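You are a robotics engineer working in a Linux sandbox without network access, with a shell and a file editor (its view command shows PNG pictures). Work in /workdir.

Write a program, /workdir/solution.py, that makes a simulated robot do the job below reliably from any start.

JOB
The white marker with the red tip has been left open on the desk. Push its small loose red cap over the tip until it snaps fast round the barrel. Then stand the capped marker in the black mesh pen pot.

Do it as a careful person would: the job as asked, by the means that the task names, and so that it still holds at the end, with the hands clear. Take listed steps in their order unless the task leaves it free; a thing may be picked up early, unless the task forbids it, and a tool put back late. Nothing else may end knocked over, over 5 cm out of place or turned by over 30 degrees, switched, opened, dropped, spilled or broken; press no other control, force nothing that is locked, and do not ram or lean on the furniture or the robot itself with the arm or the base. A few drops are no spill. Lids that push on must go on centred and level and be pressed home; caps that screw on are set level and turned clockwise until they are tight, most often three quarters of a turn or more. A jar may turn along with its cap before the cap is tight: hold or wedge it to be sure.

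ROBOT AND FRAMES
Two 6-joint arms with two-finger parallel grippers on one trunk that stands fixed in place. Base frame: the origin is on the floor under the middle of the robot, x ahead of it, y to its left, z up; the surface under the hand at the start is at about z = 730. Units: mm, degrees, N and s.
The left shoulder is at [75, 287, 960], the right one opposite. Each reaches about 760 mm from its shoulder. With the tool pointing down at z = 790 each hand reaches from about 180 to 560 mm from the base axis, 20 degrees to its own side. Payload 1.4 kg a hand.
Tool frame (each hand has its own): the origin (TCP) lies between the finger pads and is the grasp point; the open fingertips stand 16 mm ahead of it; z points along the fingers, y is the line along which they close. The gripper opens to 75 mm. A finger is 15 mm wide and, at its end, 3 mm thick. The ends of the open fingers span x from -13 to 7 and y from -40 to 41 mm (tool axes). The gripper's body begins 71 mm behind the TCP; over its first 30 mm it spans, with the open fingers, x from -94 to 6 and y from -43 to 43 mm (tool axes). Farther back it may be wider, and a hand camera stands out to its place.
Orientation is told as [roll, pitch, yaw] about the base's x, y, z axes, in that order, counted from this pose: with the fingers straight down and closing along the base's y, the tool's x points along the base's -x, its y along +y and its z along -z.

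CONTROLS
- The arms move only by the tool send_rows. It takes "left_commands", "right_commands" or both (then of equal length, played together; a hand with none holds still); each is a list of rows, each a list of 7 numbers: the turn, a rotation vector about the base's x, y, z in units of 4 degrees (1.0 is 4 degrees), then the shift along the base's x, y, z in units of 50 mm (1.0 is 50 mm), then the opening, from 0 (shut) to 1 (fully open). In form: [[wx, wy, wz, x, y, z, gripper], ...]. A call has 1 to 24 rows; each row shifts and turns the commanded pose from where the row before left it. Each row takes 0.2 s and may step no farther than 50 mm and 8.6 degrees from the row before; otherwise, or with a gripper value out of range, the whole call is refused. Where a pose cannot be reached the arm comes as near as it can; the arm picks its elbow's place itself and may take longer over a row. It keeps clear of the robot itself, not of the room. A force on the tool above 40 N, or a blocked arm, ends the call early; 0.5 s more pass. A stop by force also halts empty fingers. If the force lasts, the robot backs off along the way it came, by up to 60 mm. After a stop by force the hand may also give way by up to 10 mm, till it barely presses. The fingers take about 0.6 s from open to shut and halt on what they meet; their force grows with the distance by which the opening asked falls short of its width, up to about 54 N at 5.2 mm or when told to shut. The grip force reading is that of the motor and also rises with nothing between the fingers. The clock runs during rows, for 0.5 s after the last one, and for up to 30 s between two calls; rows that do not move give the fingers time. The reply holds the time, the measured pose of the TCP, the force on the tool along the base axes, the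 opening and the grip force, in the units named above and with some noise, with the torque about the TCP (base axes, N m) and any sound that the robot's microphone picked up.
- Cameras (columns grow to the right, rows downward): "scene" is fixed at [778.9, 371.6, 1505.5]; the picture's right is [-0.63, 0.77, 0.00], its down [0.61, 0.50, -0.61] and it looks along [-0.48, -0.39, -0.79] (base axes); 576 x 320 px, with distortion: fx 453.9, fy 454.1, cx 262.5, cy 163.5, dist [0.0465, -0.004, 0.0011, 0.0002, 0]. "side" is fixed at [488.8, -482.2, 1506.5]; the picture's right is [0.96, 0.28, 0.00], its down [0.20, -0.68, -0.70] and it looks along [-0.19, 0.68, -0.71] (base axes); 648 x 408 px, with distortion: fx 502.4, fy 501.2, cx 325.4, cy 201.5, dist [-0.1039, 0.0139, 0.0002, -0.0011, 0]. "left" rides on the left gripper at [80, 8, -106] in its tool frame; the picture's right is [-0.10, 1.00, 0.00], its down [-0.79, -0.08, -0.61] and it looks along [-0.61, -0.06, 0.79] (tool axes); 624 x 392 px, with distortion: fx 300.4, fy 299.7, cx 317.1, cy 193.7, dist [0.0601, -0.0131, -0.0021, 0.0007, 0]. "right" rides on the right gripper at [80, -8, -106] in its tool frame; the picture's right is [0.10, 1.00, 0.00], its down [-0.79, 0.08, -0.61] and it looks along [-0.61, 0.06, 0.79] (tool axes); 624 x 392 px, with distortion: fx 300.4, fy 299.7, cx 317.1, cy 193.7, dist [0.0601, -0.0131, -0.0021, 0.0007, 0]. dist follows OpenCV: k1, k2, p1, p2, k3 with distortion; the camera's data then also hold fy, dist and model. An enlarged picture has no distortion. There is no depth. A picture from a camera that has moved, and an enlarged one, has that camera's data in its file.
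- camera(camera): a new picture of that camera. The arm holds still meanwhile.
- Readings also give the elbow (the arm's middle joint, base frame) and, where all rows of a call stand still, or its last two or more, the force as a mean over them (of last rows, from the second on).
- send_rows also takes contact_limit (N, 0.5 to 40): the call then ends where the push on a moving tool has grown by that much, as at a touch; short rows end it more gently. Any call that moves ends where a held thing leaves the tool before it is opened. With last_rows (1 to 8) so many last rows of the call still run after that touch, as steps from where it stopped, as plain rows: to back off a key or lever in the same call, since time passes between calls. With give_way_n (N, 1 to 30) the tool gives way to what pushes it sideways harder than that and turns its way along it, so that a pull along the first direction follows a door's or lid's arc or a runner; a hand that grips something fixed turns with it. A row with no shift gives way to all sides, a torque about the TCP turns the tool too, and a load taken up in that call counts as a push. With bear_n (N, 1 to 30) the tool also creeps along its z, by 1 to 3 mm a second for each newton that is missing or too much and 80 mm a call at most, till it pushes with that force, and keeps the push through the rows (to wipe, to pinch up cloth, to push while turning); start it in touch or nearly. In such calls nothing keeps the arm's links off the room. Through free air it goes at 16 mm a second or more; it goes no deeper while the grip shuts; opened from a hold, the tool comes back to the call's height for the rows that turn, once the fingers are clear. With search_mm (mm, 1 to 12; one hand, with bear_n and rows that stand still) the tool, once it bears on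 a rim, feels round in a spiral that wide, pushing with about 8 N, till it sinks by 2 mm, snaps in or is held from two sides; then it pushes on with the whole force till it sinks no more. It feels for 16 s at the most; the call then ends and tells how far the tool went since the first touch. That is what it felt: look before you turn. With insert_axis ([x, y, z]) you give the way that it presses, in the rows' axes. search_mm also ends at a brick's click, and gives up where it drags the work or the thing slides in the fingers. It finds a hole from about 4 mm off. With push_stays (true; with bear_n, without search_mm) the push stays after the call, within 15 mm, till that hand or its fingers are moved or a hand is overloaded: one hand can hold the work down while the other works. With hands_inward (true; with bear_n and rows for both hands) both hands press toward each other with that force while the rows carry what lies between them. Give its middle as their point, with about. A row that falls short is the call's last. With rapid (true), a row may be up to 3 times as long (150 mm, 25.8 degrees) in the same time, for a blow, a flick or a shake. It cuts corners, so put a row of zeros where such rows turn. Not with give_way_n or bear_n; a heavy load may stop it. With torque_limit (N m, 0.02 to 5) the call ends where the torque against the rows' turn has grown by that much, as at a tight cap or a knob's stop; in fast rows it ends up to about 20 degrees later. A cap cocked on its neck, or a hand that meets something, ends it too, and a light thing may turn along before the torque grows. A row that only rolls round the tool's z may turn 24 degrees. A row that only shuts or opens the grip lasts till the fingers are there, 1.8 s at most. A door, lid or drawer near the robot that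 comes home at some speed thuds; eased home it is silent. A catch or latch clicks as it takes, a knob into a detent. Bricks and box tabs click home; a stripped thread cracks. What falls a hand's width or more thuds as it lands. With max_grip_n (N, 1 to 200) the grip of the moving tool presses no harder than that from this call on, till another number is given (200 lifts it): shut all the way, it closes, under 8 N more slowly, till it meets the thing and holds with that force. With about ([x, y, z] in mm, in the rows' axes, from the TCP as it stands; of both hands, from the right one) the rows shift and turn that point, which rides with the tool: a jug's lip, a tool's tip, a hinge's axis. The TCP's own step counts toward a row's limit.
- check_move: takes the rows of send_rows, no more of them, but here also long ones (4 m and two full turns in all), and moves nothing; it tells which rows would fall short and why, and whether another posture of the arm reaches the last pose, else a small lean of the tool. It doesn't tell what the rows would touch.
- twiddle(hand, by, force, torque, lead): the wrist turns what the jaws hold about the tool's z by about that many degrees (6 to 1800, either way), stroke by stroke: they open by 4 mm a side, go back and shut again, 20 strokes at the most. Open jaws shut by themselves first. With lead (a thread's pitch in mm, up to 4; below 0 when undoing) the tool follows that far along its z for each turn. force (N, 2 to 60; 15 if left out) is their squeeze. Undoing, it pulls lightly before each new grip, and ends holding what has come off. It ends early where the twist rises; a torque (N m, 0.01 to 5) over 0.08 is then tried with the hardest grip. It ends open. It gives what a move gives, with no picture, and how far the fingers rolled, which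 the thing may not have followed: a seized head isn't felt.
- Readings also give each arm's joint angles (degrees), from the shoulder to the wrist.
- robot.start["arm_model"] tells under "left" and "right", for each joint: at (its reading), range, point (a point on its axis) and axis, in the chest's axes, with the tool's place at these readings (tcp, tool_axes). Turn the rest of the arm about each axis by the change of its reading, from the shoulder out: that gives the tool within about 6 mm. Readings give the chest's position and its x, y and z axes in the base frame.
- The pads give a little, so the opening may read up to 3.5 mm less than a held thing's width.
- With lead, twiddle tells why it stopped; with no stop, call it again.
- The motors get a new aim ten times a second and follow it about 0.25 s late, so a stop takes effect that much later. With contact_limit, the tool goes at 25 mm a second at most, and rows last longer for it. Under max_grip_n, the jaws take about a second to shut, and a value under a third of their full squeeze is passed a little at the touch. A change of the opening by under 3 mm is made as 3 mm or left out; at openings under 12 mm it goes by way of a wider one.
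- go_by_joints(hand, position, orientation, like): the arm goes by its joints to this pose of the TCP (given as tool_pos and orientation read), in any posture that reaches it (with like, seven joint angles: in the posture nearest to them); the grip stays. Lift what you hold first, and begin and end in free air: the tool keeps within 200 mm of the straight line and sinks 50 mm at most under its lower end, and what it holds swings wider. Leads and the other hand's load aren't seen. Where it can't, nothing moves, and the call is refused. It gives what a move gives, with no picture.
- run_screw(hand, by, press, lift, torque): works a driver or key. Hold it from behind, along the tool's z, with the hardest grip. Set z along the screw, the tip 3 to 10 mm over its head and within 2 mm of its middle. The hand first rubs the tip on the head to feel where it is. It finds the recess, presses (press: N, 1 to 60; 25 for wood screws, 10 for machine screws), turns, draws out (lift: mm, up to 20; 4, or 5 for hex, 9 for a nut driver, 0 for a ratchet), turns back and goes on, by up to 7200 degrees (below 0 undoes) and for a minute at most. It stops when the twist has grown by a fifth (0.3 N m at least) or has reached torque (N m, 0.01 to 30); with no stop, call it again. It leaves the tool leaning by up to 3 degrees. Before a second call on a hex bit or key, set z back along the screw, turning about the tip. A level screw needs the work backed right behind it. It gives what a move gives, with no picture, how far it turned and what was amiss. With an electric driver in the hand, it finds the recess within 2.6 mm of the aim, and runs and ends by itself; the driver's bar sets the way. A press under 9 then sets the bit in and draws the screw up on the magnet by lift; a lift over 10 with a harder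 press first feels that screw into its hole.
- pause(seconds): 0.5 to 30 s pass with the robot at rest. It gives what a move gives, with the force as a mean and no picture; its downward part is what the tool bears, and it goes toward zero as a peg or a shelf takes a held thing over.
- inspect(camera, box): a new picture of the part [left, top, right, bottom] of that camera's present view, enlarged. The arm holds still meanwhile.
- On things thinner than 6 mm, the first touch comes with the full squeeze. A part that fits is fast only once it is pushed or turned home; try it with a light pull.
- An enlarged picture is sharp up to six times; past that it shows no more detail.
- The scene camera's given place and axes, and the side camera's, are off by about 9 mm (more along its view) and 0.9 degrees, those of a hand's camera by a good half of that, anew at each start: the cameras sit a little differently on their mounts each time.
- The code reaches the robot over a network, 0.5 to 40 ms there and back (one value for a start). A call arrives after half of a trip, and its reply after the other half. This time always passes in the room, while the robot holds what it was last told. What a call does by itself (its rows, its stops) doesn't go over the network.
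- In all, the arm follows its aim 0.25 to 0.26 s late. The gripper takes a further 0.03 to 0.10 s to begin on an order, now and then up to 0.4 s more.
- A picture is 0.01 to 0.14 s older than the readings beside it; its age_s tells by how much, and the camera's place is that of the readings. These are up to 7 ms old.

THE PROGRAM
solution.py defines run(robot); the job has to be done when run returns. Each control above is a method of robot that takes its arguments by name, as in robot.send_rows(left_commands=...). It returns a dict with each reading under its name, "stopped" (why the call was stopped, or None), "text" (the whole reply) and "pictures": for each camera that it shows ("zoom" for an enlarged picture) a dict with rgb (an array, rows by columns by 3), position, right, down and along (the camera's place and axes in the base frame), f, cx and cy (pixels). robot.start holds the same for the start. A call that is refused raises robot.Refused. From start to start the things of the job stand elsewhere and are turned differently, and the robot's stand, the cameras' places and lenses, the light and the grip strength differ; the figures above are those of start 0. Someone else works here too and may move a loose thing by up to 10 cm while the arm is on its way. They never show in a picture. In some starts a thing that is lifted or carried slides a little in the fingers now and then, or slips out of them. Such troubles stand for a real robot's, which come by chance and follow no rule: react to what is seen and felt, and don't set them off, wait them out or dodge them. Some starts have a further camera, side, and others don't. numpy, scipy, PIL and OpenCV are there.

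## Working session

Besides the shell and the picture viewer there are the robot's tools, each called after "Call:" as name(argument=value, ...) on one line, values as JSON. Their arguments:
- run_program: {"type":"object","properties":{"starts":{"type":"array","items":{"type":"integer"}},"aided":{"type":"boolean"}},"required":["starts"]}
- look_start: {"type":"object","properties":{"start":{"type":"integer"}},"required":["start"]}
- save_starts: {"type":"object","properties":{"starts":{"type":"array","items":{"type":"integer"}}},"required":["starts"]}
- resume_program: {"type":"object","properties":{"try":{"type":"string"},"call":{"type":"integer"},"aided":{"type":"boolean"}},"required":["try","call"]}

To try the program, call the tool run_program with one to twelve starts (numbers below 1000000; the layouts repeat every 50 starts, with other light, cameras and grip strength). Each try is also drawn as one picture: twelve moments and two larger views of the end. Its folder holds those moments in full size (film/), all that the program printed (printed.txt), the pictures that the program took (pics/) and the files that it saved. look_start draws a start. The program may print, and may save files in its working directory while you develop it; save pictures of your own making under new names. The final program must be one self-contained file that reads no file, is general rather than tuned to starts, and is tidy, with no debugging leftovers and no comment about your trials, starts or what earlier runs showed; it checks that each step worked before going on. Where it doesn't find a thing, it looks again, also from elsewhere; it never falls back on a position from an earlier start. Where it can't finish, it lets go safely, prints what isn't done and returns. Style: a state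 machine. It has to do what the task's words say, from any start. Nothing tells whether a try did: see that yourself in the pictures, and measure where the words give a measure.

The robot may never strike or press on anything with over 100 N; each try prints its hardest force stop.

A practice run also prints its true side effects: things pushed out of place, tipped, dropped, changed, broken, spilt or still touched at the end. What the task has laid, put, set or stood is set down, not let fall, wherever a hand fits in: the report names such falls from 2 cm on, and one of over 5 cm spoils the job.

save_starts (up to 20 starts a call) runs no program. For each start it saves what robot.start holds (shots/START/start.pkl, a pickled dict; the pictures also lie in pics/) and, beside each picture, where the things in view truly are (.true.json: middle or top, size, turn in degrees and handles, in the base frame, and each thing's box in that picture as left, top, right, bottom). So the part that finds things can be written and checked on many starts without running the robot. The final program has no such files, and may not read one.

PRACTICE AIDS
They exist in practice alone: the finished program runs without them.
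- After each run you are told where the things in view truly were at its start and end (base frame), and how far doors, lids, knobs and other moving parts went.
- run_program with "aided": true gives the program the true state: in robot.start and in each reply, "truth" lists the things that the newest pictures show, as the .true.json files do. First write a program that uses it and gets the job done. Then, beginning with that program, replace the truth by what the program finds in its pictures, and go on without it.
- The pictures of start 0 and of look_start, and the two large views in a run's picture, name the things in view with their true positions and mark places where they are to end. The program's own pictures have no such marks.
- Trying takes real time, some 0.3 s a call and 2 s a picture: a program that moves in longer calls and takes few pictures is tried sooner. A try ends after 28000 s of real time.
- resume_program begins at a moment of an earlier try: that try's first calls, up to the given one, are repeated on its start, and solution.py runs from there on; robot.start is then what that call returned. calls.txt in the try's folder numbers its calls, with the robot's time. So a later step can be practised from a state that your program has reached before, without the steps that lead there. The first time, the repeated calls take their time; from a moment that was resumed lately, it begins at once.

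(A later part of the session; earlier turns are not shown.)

```bash
cd /workdir && cat src/b_vis.py
```

```text
# ------------------------------------------------------------------ vision

def camera_pose(picture):
    axes = np.column_stack([picture["right"], picture["down"], picture["along"]])
    return pose(picture["position"], Rotation.from_matrix(axes).as_matrix())


def sample(image, pixels):
    return map_coordinates(image, [pixels[..., 1], pixels[..., 0]], order=1, mode="nearest")


def depth_inside(polygon, pixels):
    """How many pixels inside a convex polygon each point lies."""
    edge = np.roll(polygon, -1, 0) - polygon
    normal = np.column_stack([edge[:, 1], -edge[:, 0]])
    normal /= np.linalg.norm(normal, axis=1)[:, None] + 1e-12
    return -(pixels @ normal.T - (polygon * normal).sum(1)).max(1)


class View:
    """A picture, freed of distortion and colour cast, with the pose of its camera."""

    def __init__(self, picture, camera):
        self.picture, self.camera = picture, camera
        self.f = float(picture["f"])
        self.centre = np.array([picture["cx"], picture["cy"]], float)
        self.fingers = []         # outlines of fingers in the picture
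        rgb = np.ascontiguousarray(picture["rgb"][..., :3])
        self.height, self.width = rgb.shape[:2]
        if "dist" in picture:
            plain = np.array([[self.f, 0, self.centre[0]], [0, self.f, self.centre[1]], [0, 0, 1]])
            lens = plain.copy()
            lens[1, 1] = picture.get("fy", self.f)
            maps = cv2.initUndistortRectifyMap(lens, np.asarray(picture["dist"], float), None, plain,
                                               (self.width, self.height), cv2.CV_32FC1)
            rgb = cv2.remap(rgb, *maps, cv2.INTER_CUBIC, borderMode=cv2.BORDER_REPLICATE)
        self.raw = rgb  #dbg
        rgb = cv2.GaussianBlur(rgb.astype(np.float32), (0, 0), 0.7)
        pixels = rgb[::4, ::4].reshape(-1, 3)
        white = np.median(pixels[pixels.sum(1) >= np.median(pixels.sum(1))], 0) + 1
        self.rgb = rgb * (white.mean() / white)
        self.redness = np.log((self.rgb[..., 0] + 8) / (self.rgb[..., 1:].max(2) + 8))
        self.light = np.log(self.rgb.max(2) + 20)

    def seen_from(self, camera):
        """The same picture with another camera pose."""
        view = copy.copy(self)
        view.camera, view.fingers = camera, list(self.fingers)
        return view

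    @property
    def eye(self):
        return self.camera[:3, 3]

    def depth(self, points):
        return (points - self.eye) @ self.camera[:3, 2]

    def pixels(self, points):
        local = (points - self.eye) @ self.camera[:3, :3]
        return local[..., :2] / np.maximum(local[..., 2:], 1.0) * self.f + self.centre

    def ray(self, pixel):
        return unit(self.camera[:3, :3] @ np.append((pixel - self.centre) / self.f, 1.0))

    def shows(self, pixels, border=3):
        u, v = pixels[..., 0], pixels[..., 1]
        return (u > border) & (u < self.width - 1 - border) & (v > border) & (v < self.height - 1 - border)

    def hull(self, points):
        """The points that make up the outline of a convex part, and their pixels."""
        pixels = self.pixels(points)
        order = cv2.convexHull(pixels.astype(np.float32), returnPoints=False)[:, 0]
        return points[order], pixels[order]

    def mask_fingers(self, tool, gap):
        """Leave out what the fingers of a hand may cover."""
        for side in (-1, 1):
            root = [[7, side * gap / 2, -60], [-70, side * gap / 2, -60]]
            self.fingers.append(self.hull(place(tool, np.vstack([finger_outline(gap, side), root])))[1])

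    def hidden(self, pixels, margin=3):
        """Which pixels are off the picture or on fingers."""
        hidden = ~self.shows(pixels)
        for polygon in self.fingers:
            hidden |= depth_inside(polygon, pixels) > -margin
        return hidden

    def motion_terms(self, points, pixels, normals, pivot):
        """How edge points move along their normals per mm of shift and degree of turn."""
        planes = np.column_stack([normals, -((pixels - self.centre) / self.f * normals).sum(1)])
        shift = planes @ self.camera[:3, :3].T * (self.f / self.depth(points))[:, None]
        return np.column_stack([shift, np.radians(np.cross(points - pivot, shift))])


def outline(view, body, others=()):
    """Visible points of a body's outline: places, pixels, outward normals and kinds.

    A kind is 1 where red ends outwards, -1 where it begins, 2 where black ends, else 0.
    """
    hulls = [view.hull(place(body.pose, points)) + (colour,) for points, colour in body.shape.parts]
    barrel_in_front = (view.eye - body.pose[:3, 3]) @ body.axis < 0
    covers = [view.hull(place(o.pose, p))[1] for o in others for p, c in o.shape.parts if c == RED]
    found = []
    for corners, polygon, colour in hulls:
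        edge = np.roll(polygon, -1, 0) - polygon
        length = np.linalg.norm(edge, axis=1) + 1e-9
        run = np.append(0, np.cumsum(length))
        step = max(run[-1] / 400, 6.0 if colour == WHITE else 3.0)
        along = np.arange(step / 2, run[-1], step)
        k = np.searchsorted(run, along) - 1
        after = (k + 1) % len(polygon)
        share = (along - run[k]) / length[k]
        depth = view.depth(corners)
        true_share = share * depth[k] / (share * depth[k] + (1 - share) * depth[after])
        points = corners[k] + (corners[after] - corners[k]) * true_share[:, None]
        pixels = polygon[k] + edge[k] * share[:, None]
        normals = np.column_stack([edge[k, 1], -edge[k, 0]]) / length[k, None]
        kinds = np.full(len(k), {RED: 1, WHITE: 0, BLACK: 2}[colour])
        keep = ~view.hidden(pixels)
        for _, other, other_colour in hulls:
            if other is polygon or colour == BLACK or (colour, other_colour, barrel_in_front) == (RED, WHITE, False):
                continue
            inside = depth_inside(other, pixels) > -0.5
            if (colour, other_colour, barrel_in_front) == (WHITE, RED, True):
                kinds[inside] = -1
            else:
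                keep &= ~inside
        for cover in covers:
            keep &= depth_inside(cover, pixels) < -3
        found.append((points[keep], pixels[keep], normals[keep], kinds[keep]))
    return [np.concatenate(column) for column in zip(*found)]


def find_edges(view, pixels, normals, kinds, reach):
    """Offset along each normal, and strength, of the best edge of the wanted kind."""
    steps = np.arange(-reach - 1.5, reach + 1.6, 0.5)
    probe = pixels[:, None] + normals[:, None] * steps[None, :, None]
    redness = np.clip(sample(view.redness, probe), 0, 0.55)
    rgb = np.stack([sample(view.rgb[..., c], probe) for c in range(3)], -1)
    light = sample(view.light, probe)
    change = np.linalg.norm(rgb[:, 4:-2] - rgb[:, 2:-4], axis=2) / (rgb.mean(2)[:, 3:-3] + 40)
    kinds, steps = kinds[:, None], steps[3:-3]
    fall = np.where(kinds == 2, 0.5 * (light[:, 6:] - light[:, :-6]), (redness[:, :-6] - redness[:, 6:]) * kinds)
    score = np.where(kinds == 0, 0.5 * np.minimum(change, 0.3) + 0.02 * change,
                     np.sqrt(np.maximum(fall, 0) * change))
    best = np.argmax(score * (1 - 0.3 * (steps / reach) ** 2), 1)
    rows = np.arange(len(best))
    weight = np.maximum(change - 0.6 * change[rows, best][:, None], 0)
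    weight *= np.abs(steps - steps[best][:, None]) <= 1.5
    return weight @ steps / (weight.sum(1) + 1e-9), score[rows, best]


def robust_step(terms, offsets, weights, slack, pull, reach):
    """Least-squares motion onto the edges, with outliers damped and a pull towards the prior."""
    prior = np.diag(4.0 / slack ** 2)
    step = np.zeros(len(slack))
    for sweep in range(6):
        scale = max(0.4, reach / (2 + sweep))
        weighted = terms.T * (weights / (1 + ((offsets - terms @ step) / scale) ** 2))
        step = np.linalg.solve(weighted @ terms + prior, weighted @ offsets + prior @ pull)
    return step


def track(views, bodies, reaches=(20, 14, 10, 8, 6, 4, 3, 2, 2)):
    """Move the bodies onto their edges in the views; any view but the first may move as well."""
    pivot = bodies[0].middle
    slack = np.repeat(np.ravel([b.slack for b in bodies] + [(8.0, 3.0)] * (len(views) - 1)), 3)
    total = np.zeros(len(slack))
    for reach in reaches:
        columns = []
        for (v, view), (b, body) in itertools.product(enumerate(views), enumerate(bodies)):
            points, pixels, normals, kinds = outline(view, body, [o for o in bodies if o is not body])
            offsets, strength = find_edges(view, pixels, normals, kinds, reach)
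            terms = np.zeros((len(points), len(slack)))
            terms[:, 6 * b:6 * b + 6] = view.motion_terms(points, pixels, normals, body.middle)
            if v:
                first = 6 * (len(bodies) + v - 1)
                terms[:, first:first + 6] = -view.motion_terms(points, pixels, normals, pivot)
            columns.append((terms, offsets, strength, kinds, np.full(len(points), v), np.full(len(points), b)))
        terms, offsets, strength, kinds, in_view, of_body = (np.concatenate(c) for c in zip(*columns))
        weights = np.clip((strength - 0.015) / 0.04, 0, 1) * np.where(kinds == 0, 0.4 * (reach <= 4), 1)
        step = robust_step(terms, offsets, weights, slack, -total, reach)
        total += step
        for body, part in zip(bodies, step.reshape(-1, 6)):
            body.pose = swing(body.middle, turn(part[3:]), part[:3]) @ body.pose
        for view, part in zip(views[1:], step.reshape(-1, 6)[len(bodies):]):
            view.camera = swing(pivot, turn(part[3:]), part[:3]) @ view.camera
    on_edge = (np.abs(offsets - terms @ step) < 1.0) & (strength > np.where(kinds == 0, 0.025, 0.04))

    def share(chosen):
        return on_edge[chosen].sum() / max(chosen.sum(), 24)

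    for b, body in enumerate(bodies):
        body.fit = min(share((of_body == b) & (in_view == v) & (kinds != 0)) for v in range(len(views)))
        body.barrel_fit = share((of_body == b) & (kinds == 0))


def slide(view, body, reach):
    """Swing a body about the camera, by up to reach mm, onto the best red patch; gives the match."""
    size = view.f / max(view.depth(body.middle), 50.0)
    scale = min(1.0, 1.6 / size)
    polygons = [view.hull(place(body.pose, p))[1] * scale for p, c in body.shape.parts if c == RED]
    low, high = np.floor(np.vstack(polygons).min(0)) - 5, np.ceil(np.vstack(polygons).max(0)) + 5
    room = int(reach * size * scale) + 1
    if (high - low).max() > 400:
        return -1.0
    inside = np.zeros((high - low).astype(int)[::-1], np.uint8)
    for polygon in polygons:
        cv2.fillConvexPoly(inside, np.rint((polygon - low) * 16).astype(np.int32), 1, shift=4)
    around = cv2.dilate(inside, np.ones((7, 7))) - inside
    kernel = (inside / inside.sum() - around / around.sum()).astype(np.float32)
    red = cv2.GaussianBlur(np.clip(view.redness / 0.4, 0, 1), (0, 0), 0.4 / scale)
    window = cv2.warpAffine(red, np.array([[scale, 0, room - low[0]], [0, scale, room - low[1]]]),
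                            (kernel.shape[1] + 2 * room, kernel.shape[0] + 2 * room))
    match = cv2.matchTemplate(window, kernel, cv2.TM_CCORR)
    match -= 0.05 * (np.hypot(*(np.indices(match.shape) - room)) / room) ** 2
    _, score, _, best = cv2.minMaxLoc(match)
    pixel = view.pixels(body.middle)
    rotation = np.cross(view.ray(pixel), view.ray(pixel + (np.array(best) - room) / scale))
    body.pose = swing(view.eye, turn(np.degrees(rotation))) @ body.pose
    return score


def with_best_clip(view, body):
    """The cap turned about its axis so that the clip suits the picture best, and no farther than that."""
    def score(candidate):
        _, pixels, normals, kinds = outline(view, candidate)
        offsets, strength = find_edges(view, pixels, normals, kinds, 3)
        good = (strength > 0.04) & (np.abs(offsets) < 1.5)
        return (np.where(good, 0.3, -1.0) * (kinds != 0)).sum()

    turned = {a: body.rolled(a) for a in range(-180, 180, 10)}
    return turned[max(turned, key=lambda a: score(turned[a]) - abs(a) / 60)]


def settle_on(view, body):
    """Fit a roughly placed body to one view; a cap's clip may be on any side of it."""
    if body.shape is MARKER:
        track([view], [body])
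        return body
    turned = {a: body.rolled(a) for a in range(-180, 180, 45)}
    for candidate in turned.values():
        track([view], [candidate], (12, 10, 8, 6, 4, 3, 2))
    body = with_best_clip(view, turned[max(turned, key=lambda a: turned[a].fit - abs(a) / 4000)])
    track([view], [body], (6, 4, 3, 2, 2))
    return body


def settle_pot(view, pot):
    """Fit a roughly placed pot to one view, trying several distances from the camera."""
    candidates = []
    for errors in ((0, -25, 25, -50, 50), (-15, -30, 15)):
        rim = pot.at(POT_HEIGHT)
        for error in errors:
            foot = rim + unit(rim - view.eye) * error - UP * POT_HEIGHT
            candidates.append(Body(POT, pose(foot, np.eye(3)), pot.slack))
            track([view], candidates[-1:], (45, 35, 25, 18, 12, 8, 6))
            track([view], candidates[-1:], (12, 8, 6, 4, 3, 2, 2))
        pot = max(candidates, key=lambda candidate: candidate.fit)
    return pot


def settle_held(view, held, tool):
    """Fit a held body to its hand's view; it may have slid, or swivelled about the pads."""
    still = held.shifted(0.0)
    track([view], [still], (6, 4, 3, 2, 2))
    if still.fit > 0.85:
        return still
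    fitted = {angle: held.moved(swing(place(tool, PAD), turn(tool[:3, 1] * angle)), (5.0, 6.0))
              for angle in range(-84, 85, 12)}
    for body in fitted.values():
        slide(view, body, 14)
        track([view], [body], (12, 10, 8, 6, 4, 3, 2, 2))
    moved = settle_on(view, fitted[max(fitted, key=lambda angle: fitted[angle].merit - abs(angle) / 400)])
    return moved if moved.fit > still.fit + 0.12 else still


def barrel_match(view, marker):
    """How well a view shows a plain strip between two edges where a marker's barrel would be."""
    side = unit(np.cross(marker.axis, marker.centre - view.eye))
    lanes = np.outer([-RADIUS - 1.5, -RADIUS + 1.5, RADIUS - 1.5, RADIUS + 1.5], side)
    pixels = view.pixels(np.linspace(marker.at(-82), marker.at(-12), 24)[:, None] + lanes)
    colour = np.log(np.stack([sample(view.rgb[..., c], pixels) for c in range(3)], -1) + 20)
    inner, outer = colour[:, 1:3], colour[:, ::3]
    edged = np.clip(np.linalg.norm(outer - inner, axis=2) / 0.2, 0, 1)
    plain = np.clip(1.3 - np.linalg.norm(inner - np.median(inner, 0), axis=2) / 0.3, 0, 1)
    return math.sqrt((edged * plain * (sample(view.redness, pixels[:, 1:3]) < 0.25)).mean(0).prod())


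def red_spots(view):
    """Places on the desk where the view shows a red patch about as big as the cap or the tip."""
    count, labels, stats, centres = cv2.connectedComponentsWithStats((view.redness > 0.25).astype(np.uint8))
    spots = []
    for k in range(1, count):
        ray = view.ray(centres[k])
        if stats[k, 4] < 8 or ray[2] > -0.3 or view.redness[labels == k].max() < 0.45:
            continue
        spot = view.eye + ray * (DESK + 14 - view.eye[2]) / ray[2]
        size = view.depth(spot) / view.f
        within = all(low < c < high for c, (low, high) in zip(spot, WORK_AREA))
        if within and 50 < stats[k, 4] * size ** 2 < 2000 and stats[k, 2:4].max() * size < 85:
            spots.append(spot)
    return spots


def pot_spots(view, level):
    """Places at a level where the view shows a thin dark ring over a dark disc, as (match, foot)."""
    cell = 2.5
    grid = np.stack(np.meshgrid(*(np.arange(*span, cell) for span in WORK_AREA), indexing="ij"), -1)

    def layer(height):
        points = np.dstack([grid, np.full(grid.shape[:2], level + height)]).reshape(-1, 3)
        pixels = view.pixels(points)
        light = np.where(view.hidden(pixels, 0), np.nan, sample(view.light, pixels))
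        return np.pad(light.reshape(grid.shape[:2]), 24, constant_values=np.nan)

    def ring(light, radius, azimuth):
        i, j = np.rint(heading(azimuth)[:2] * radius / cell).astype(int) + 24
        return light[i:i + grid.shape[0], j:j + grid.shape[1]]

    rim, foot = layer(POT_HEIGHT - 2), layer(3)
    match = np.zeros(grid.shape[:2])
    for a in range(0, 360, 10):
        line = np.minimum(ring(rim, 37.5, a), ring(rim, 40, a))
        thin = np.minimum(ring(rim, 47, a), ring(rim, 30, a)) - line
        match += np.nan_to_num(np.clip(thin / 0.15, -0.3, 1), nan=0.1) / 54
        solid = ring(foot, 52, a) - np.maximum(ring(foot, 28, a), ring(foot, 10, a))
        match += np.nan_to_num(np.clip(solid / 0.3, -1, 1), nan=0.3) / 108
    peaks = np.argwhere((match == cv2.dilate(match, np.ones((31, 31)))) & (match > 0.35))
    return [(match[i, j], np.append(grid[i, j], level)) for i, j in peaks]


def resting_ways(shape, spot):
    """The ways in which a shape can rest on the desk at a spot."""
    ways = [(frame(heading(a), UP), RADIUS) for a in range(0, 180 if shape is CAP else 360, 12)]
    if shape is CAP:
        ways += [(turn(UP * a), CAP_LENGTH / 2) for a in range(0, 360, 90)]
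    return [(Body(shape, pose(spot - axes @ shape.middle, axes), (15.0, 3.0)), DESK + height)
            for axes, height in ways]


def guesses(view, shape, spot, reach):
    """Resting poses of a shape near a spot, as (match, body), the best first."""
    found = []
    for body, height in resting_ways(shape, spot):
        ray = body.middle - view.eye
        body.pose = shifted(body.pose, ray * (height - body.middle[2]) / ray[2])
        found.append((slide(view, body, reach), body))
    return sorted(found, key=lambda entry: -entry[0])


def right_way_round(view, cap):
    """The cap, turned end for end unless the end that faces the camera looks the part: a mouth is dark within."""
    ray = unit(view.eye - cap.middle)
    closed, wide = ray @ cap.axis > 0, unit(np.cross(ray, cap.axis))
    spokes = np.array([turn(cap.axis * (a + half)) @ wide for a in range(-30, 31, 15) for half in (0, 180)])
    red = np.log(view.rgb[..., 0] + 10)
    wall, within = (sample(red, view.pixels(cap.at(CAP_LENGTH * closed) + spokes * r)) for r in (8.0, 5.0))
    hollow = np.median(wall - within) > 0.2
    note("hollow", round(ray @ cap.axis, 2), round(np.median(wall - within), 2))  #dbg
    return cap.moved(swing(cap.middle, turn(cap.pose[:3, 0] * 180))) if hollow == closed else cap


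def recognise(view, shape, spot, reach=20.0):
    """The shape resting near the spot in an enlarged view, or None."""
    ranked = [body for match, body in guesses(view, shape, spot, reach) if match > 0.3]
    tried = []
    for body in ranked:
        if len(tried) < 4 and all(angle_between(body.axis, other.axis) > 20 for other in tried):
            tried.append(body)
    fitted = [(guess.shifted(0.0), settle_on(view, guess)) for guess in tried]
    fitted = [body for guess, body in fitted
              if abs(angle_between(body.axis, UP) - angle_between(guess.axis, UP)) < 12
              and abs(view.depth(body.middle) / view.depth(guess.middle) - 1) < 0.18]
    best = max(fitted, key=lambda body: body.merit, default=None)
    note("recognise", shape.name, spot.round(), [f"{b.fit:.2f}/{b.barrel_fit:.2f}" for b in fitted], best and best.axis.round(2))  #dbg
    if best is None or best.merit < (0.78 if shape is CAP else 0.92):
        return None
    return right_way_round(view, best) if shape is CAP else best


def camera_in_hand(view, gap):
    """The pose of a hand's camera in its tool frame, found from the open fingers, and the fit.

    The view's own camera pose is the nominal one, in the tool frame.
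    """
    points, tangents = [], []
    for side in (-1, 1):
        corners = finger_outline(gap, side)
        for a, b, count in zip(corners, corners[1:], (14, 10, 4, 4, 14)):
            points.append(a + (b - a) * np.linspace(0.15, 0.85, count)[:, None])
            tangents.append(np.tile(unit(b - a) * side, (count, 1)))
    points = np.vstack(points)
    along = view.pixels(points + 0.1 * np.vstack(tangents)) - view.pixels(points)
    normals = np.column_stack([-along[:, 1], along[:, 0]]) / np.linalg.norm(along, axis=1)[:, None]

    down, right = np.gradient(cv2.GaussianBlur(view.light, (0, 0), 1.5))
    shifts = np.array(list(itertools.product(range(-13, 14), range(-13, 14), range(-24, 25, 2))), float)
    shifts = shifts @ view.camera[:3, :3].T
    pixels = np.rint(view.pixels(points + shifts[:, None])).astype(int)
    u, v = pixels[..., 0].clip(0, view.width - 1), pixels[..., 1].clip(0, view.height - 1)
    rise = right[v, u] * normals[:, 0] + down[v, u] * normals[:, 1]
    match = np.sqrt(np.clip(np.maximum(rise, -0.3 * rise), 0, 0.15)).mean(1)
    view.camera = shifted(view.camera, -shifts[match.argmax()])

    slack, total = np.array([30.0] * 3 + [1.5] * 3), np.zeros(6)
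    for reach in (4, 3, 2, 2):
        pixels = view.pixels(points)
        offsets, strength = find_edges(view, pixels, normals, np.full(len(points), 2), reach)
        terms = -view.motion_terms(points, pixels, normals, view.eye)
        step = robust_step(terms, offsets, np.clip(strength / 0.05, 0, 1), slack, -total, reach)
        total += step
        view.camera = swing(view.eye, turn(step[3:]), step[:3]) @ view.camera
    return view.camera, float(np.mean((np.abs(offsets - terms @ step) < 0.7) & (strength > 0.02)))
```

```bash
cd /workdir && head -40 runs/035_start102/log.txt | cut -c1-230; echo; head -24 runs/035_start97/log.txt | cut -c1-230
```

```text
== survey 0.0
calib left [ 0.4 -3.5  5.5] 0.98
calib right [ 1.   3.9 -1. ] 0.93
recognise marker [389.  24. 744.] ['1.00/0.66', '0.45/0.01', '0.40/0.00', '0.26/0.05'] [-1.  0.  0.]
recognise cap [ 527. -136.  744.] ['1.00/0.00', '0.54/0.00', '0.56/0.00', '0.12/0.00'] [-0.03  0.02  1.  ]
hollow 0.79 -0.02
pot side 0.99 [622.  78. 730.] 0.85 [630.  69. 740.] [ 0.01 -0.02  1.  ]
== choose 0.0
== take_cap 0.0
grip 1.0 (array([-0.04, -1.  ,  0.  ]), 20)
sight cap 0.97 0.0 moved [-12.1   5.8  -6.1] 0.6 in tool [ 17.2  16.9 163.7] [-0.35 -0.   -0.94]
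sight cap 0.99 0.0 moved [-4.4  4.2  2.8] 0.8 in tool [17.9  9.5 86.7] [-0.34 -0.   -0.94]
MISSES [4.7, 9.5] [ 20.4  50.7  79.2  41.5  73.1 -66.5] [ 3.1  0.9 -0.1]
MISSES [4.7, 9.5, 8.7] [ 20.3  50.6  79.2  41.3  73.  -66.6] [ 4.5  0.9 -1.5]
sight cap 1.0 0.0 moved [-1.5  0.7  2.4] 1.1 in tool [14.3  3.  44.6] [-0.32 -0.   -0.95]
sight cap 0.94 0.0 moved [-0.2 -1.3 -0.6] 0.1 in tool [13.  -1.  33.2] [-0.34 -0.   -0.94]
gap 17.0 50.6 miss [-0.6 -1.7  0. ] 0.3 F [-6.48 -1.12  1.7 ]
held cap 0.75 0.0 moved [ 0.9  0.2 -0. ] 0.3 in tool [ 9.1  0.2 27.4] [-0.34  0.   -0.94]
== choose 25.2
== take_marker 25.2
grip 0.9 (array([-1.,  0.,  0.]), 10)
sight marker 1.0 0.6 moved [-24.5  14.6  -1. ] 6.1 in tool [ 20.5  14.2 135. ] [ 0.96  0.02 -0.27]
sight marker 0.0 0.11 moved [-0.  -1.8  0.5] 0.2 in tool [11.2 -0.3 68.6] [ 0.98  0.   -0.19]
SETBACK the marker is no longer where it was seen
== recover 31.8
== choose 35.0
== take_marker 35.0
recognise marker [417.  37. 744.] ['0.96/0.81', '0.43/0.00', '0.38/0.02', '0.23/0.05'] [-0.83  0.55 -0.01]
grip 0.9 (array([-0.83,  0.55, -0.01]), 10)
sight marker 0.96 0.55 moved [0.3 0.  0.8] 1.3 in tool [ -2.7   3.4 138.2] [ 0.98 -0.02 -0.18]
sight marker 0.94 0.73 moved [ 2.4 -0.3  4.3] 1.6 in tool [13.1  3.1 75.3] [ 0.98 -0.01 -0.22]
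sight marker 0.96 0.58 moved [ 1.7 -1.5  2.7] 1.7 in tool [10. -1. 25.] [ 0.98  0.   -0.2 ]
sight marker 0.96 0.61 moved [ 0.5 -0.3  1.4] 1.0 in tool [14.4 -0.1 13.1] [ 0.98  0.   -0.19]
gap 17.0 49.9 miss [ 0.8  0.3 -1. ] 0.1 F [-5.07  3.25  1.72]
held marker 0.92 0.5 moved [ 0.   0.  -0.8] 0.3 in tool [15.3 -0.   7.1] [ 0.98 -0.   -0.18]
== choose 51.3
== line_up 51.3
meeting 0.94 [494. -43. 900.] (array([-0.68, -0.18,  0.71]), array([20., 55., 74., 19., 34., 84.]), array([ 39.,  17., 120., -10., 124.,  57.]), 30)
held marker 0.96 0.42 moved [-0.1  0.  -0. ] 0.4 in tool [15.2  0.   7.1] [ 0.98 -0.   -0.19]
held cap 1.0 0.0 moved [-0.  -0.1  0.2] 0.1 in tool [ 9.1  0.1 27.6] [-0.34 -0.   -0.94]

== survey 0.0
calib left [0.7 2.7 1.3] 0.98
calib right [ 5.   5.9 -6.2] 0.97
recognise marker [317.  79. 744.] ['1.00/0.71', '0.41/0.00', '0.25/0.00', '0.38/0.02'] [-1.   -0.01 -0.  ]
recognise cap [449. -89. 744.] ['0.99/0.00', '0.68/0.00', '0.72/0.00', '0.11/0.00'] [0.01 0.02 1.  ]
hollow 0.7 -0.0
pot left 1.0 [615. 208. 730.] 0.85 [620. 208. 728.] [-0.    0.01  1.  ]
== choose 0.0
== take_cap 0.0
grip 1.0 (array([ 0.03, -1.  ,  0.  ]), 20)
sight cap 1.0 0.0 moved [10.  10.1 -0.9] 2.8 in tool [  9.  -15.1 158.4] [-0.31  0.04 -0.95]
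sight cap 1.0 0.0 moved [-4.2  1.3  2.1] 0.7 in tool [19.8 11.9 87.3] [-0.33 -0.01 -0.94]
sight cap 1.0 0.0 moved [-1.1 -1.9  1.4] 0.6 in tool [15.4 -1.3 43.5] [-0.33  0.01 -0.94]
sight cap 0.97 0.0 moved [ 0.2 -1.8  0.4] 0.1 in tool [12.4 -1.9 30.7] [-0.34  0.01 -0.94]
sight cap 0.96 0.0 moved [0.6 0.2 0.8] 0.3 in tool [ 8.1 -3.  32. ] [-0.33  0.01 -0.94]
sight cap 0.97 0.0 moved [ 0.1  0.1 -0.1] 0.1 in tool [12.2  0.3 34.9] [-0.34  0.   -0.94]
MISSES [8.3, 8.1] [ 27.7  45.2  91.   30.7  71.  -62.3] [1.5 1.5 0.8]
gap 17.2 55.0 miss [0.9 1.4 0.5] 0.1 F [-3.65 -0.95  1.66]
held cap 0.76 0.0 moved [0.5 0.1 0.5] 0.1 in tool [ 9.6  0.1 28.7] [-0.34  0.   -0.94]
== choose 33.0
== take_marker 33.0
grip 1.0 (array([-1.  , -0.01, -0.  ]), 0)
sight marker 1.0 0.59 moved [ 1.5  1.5 -0.3] 0.9 in tool [ -1.1   4.8 136.4] [ 1.    0.01 -0.01]
sight marker 0.97 0.65 moved [1.6 1.8 2.5] 0.5 in tool [ 2.8  4.4 67. ] [ 1.   -0.   -0.01]
```

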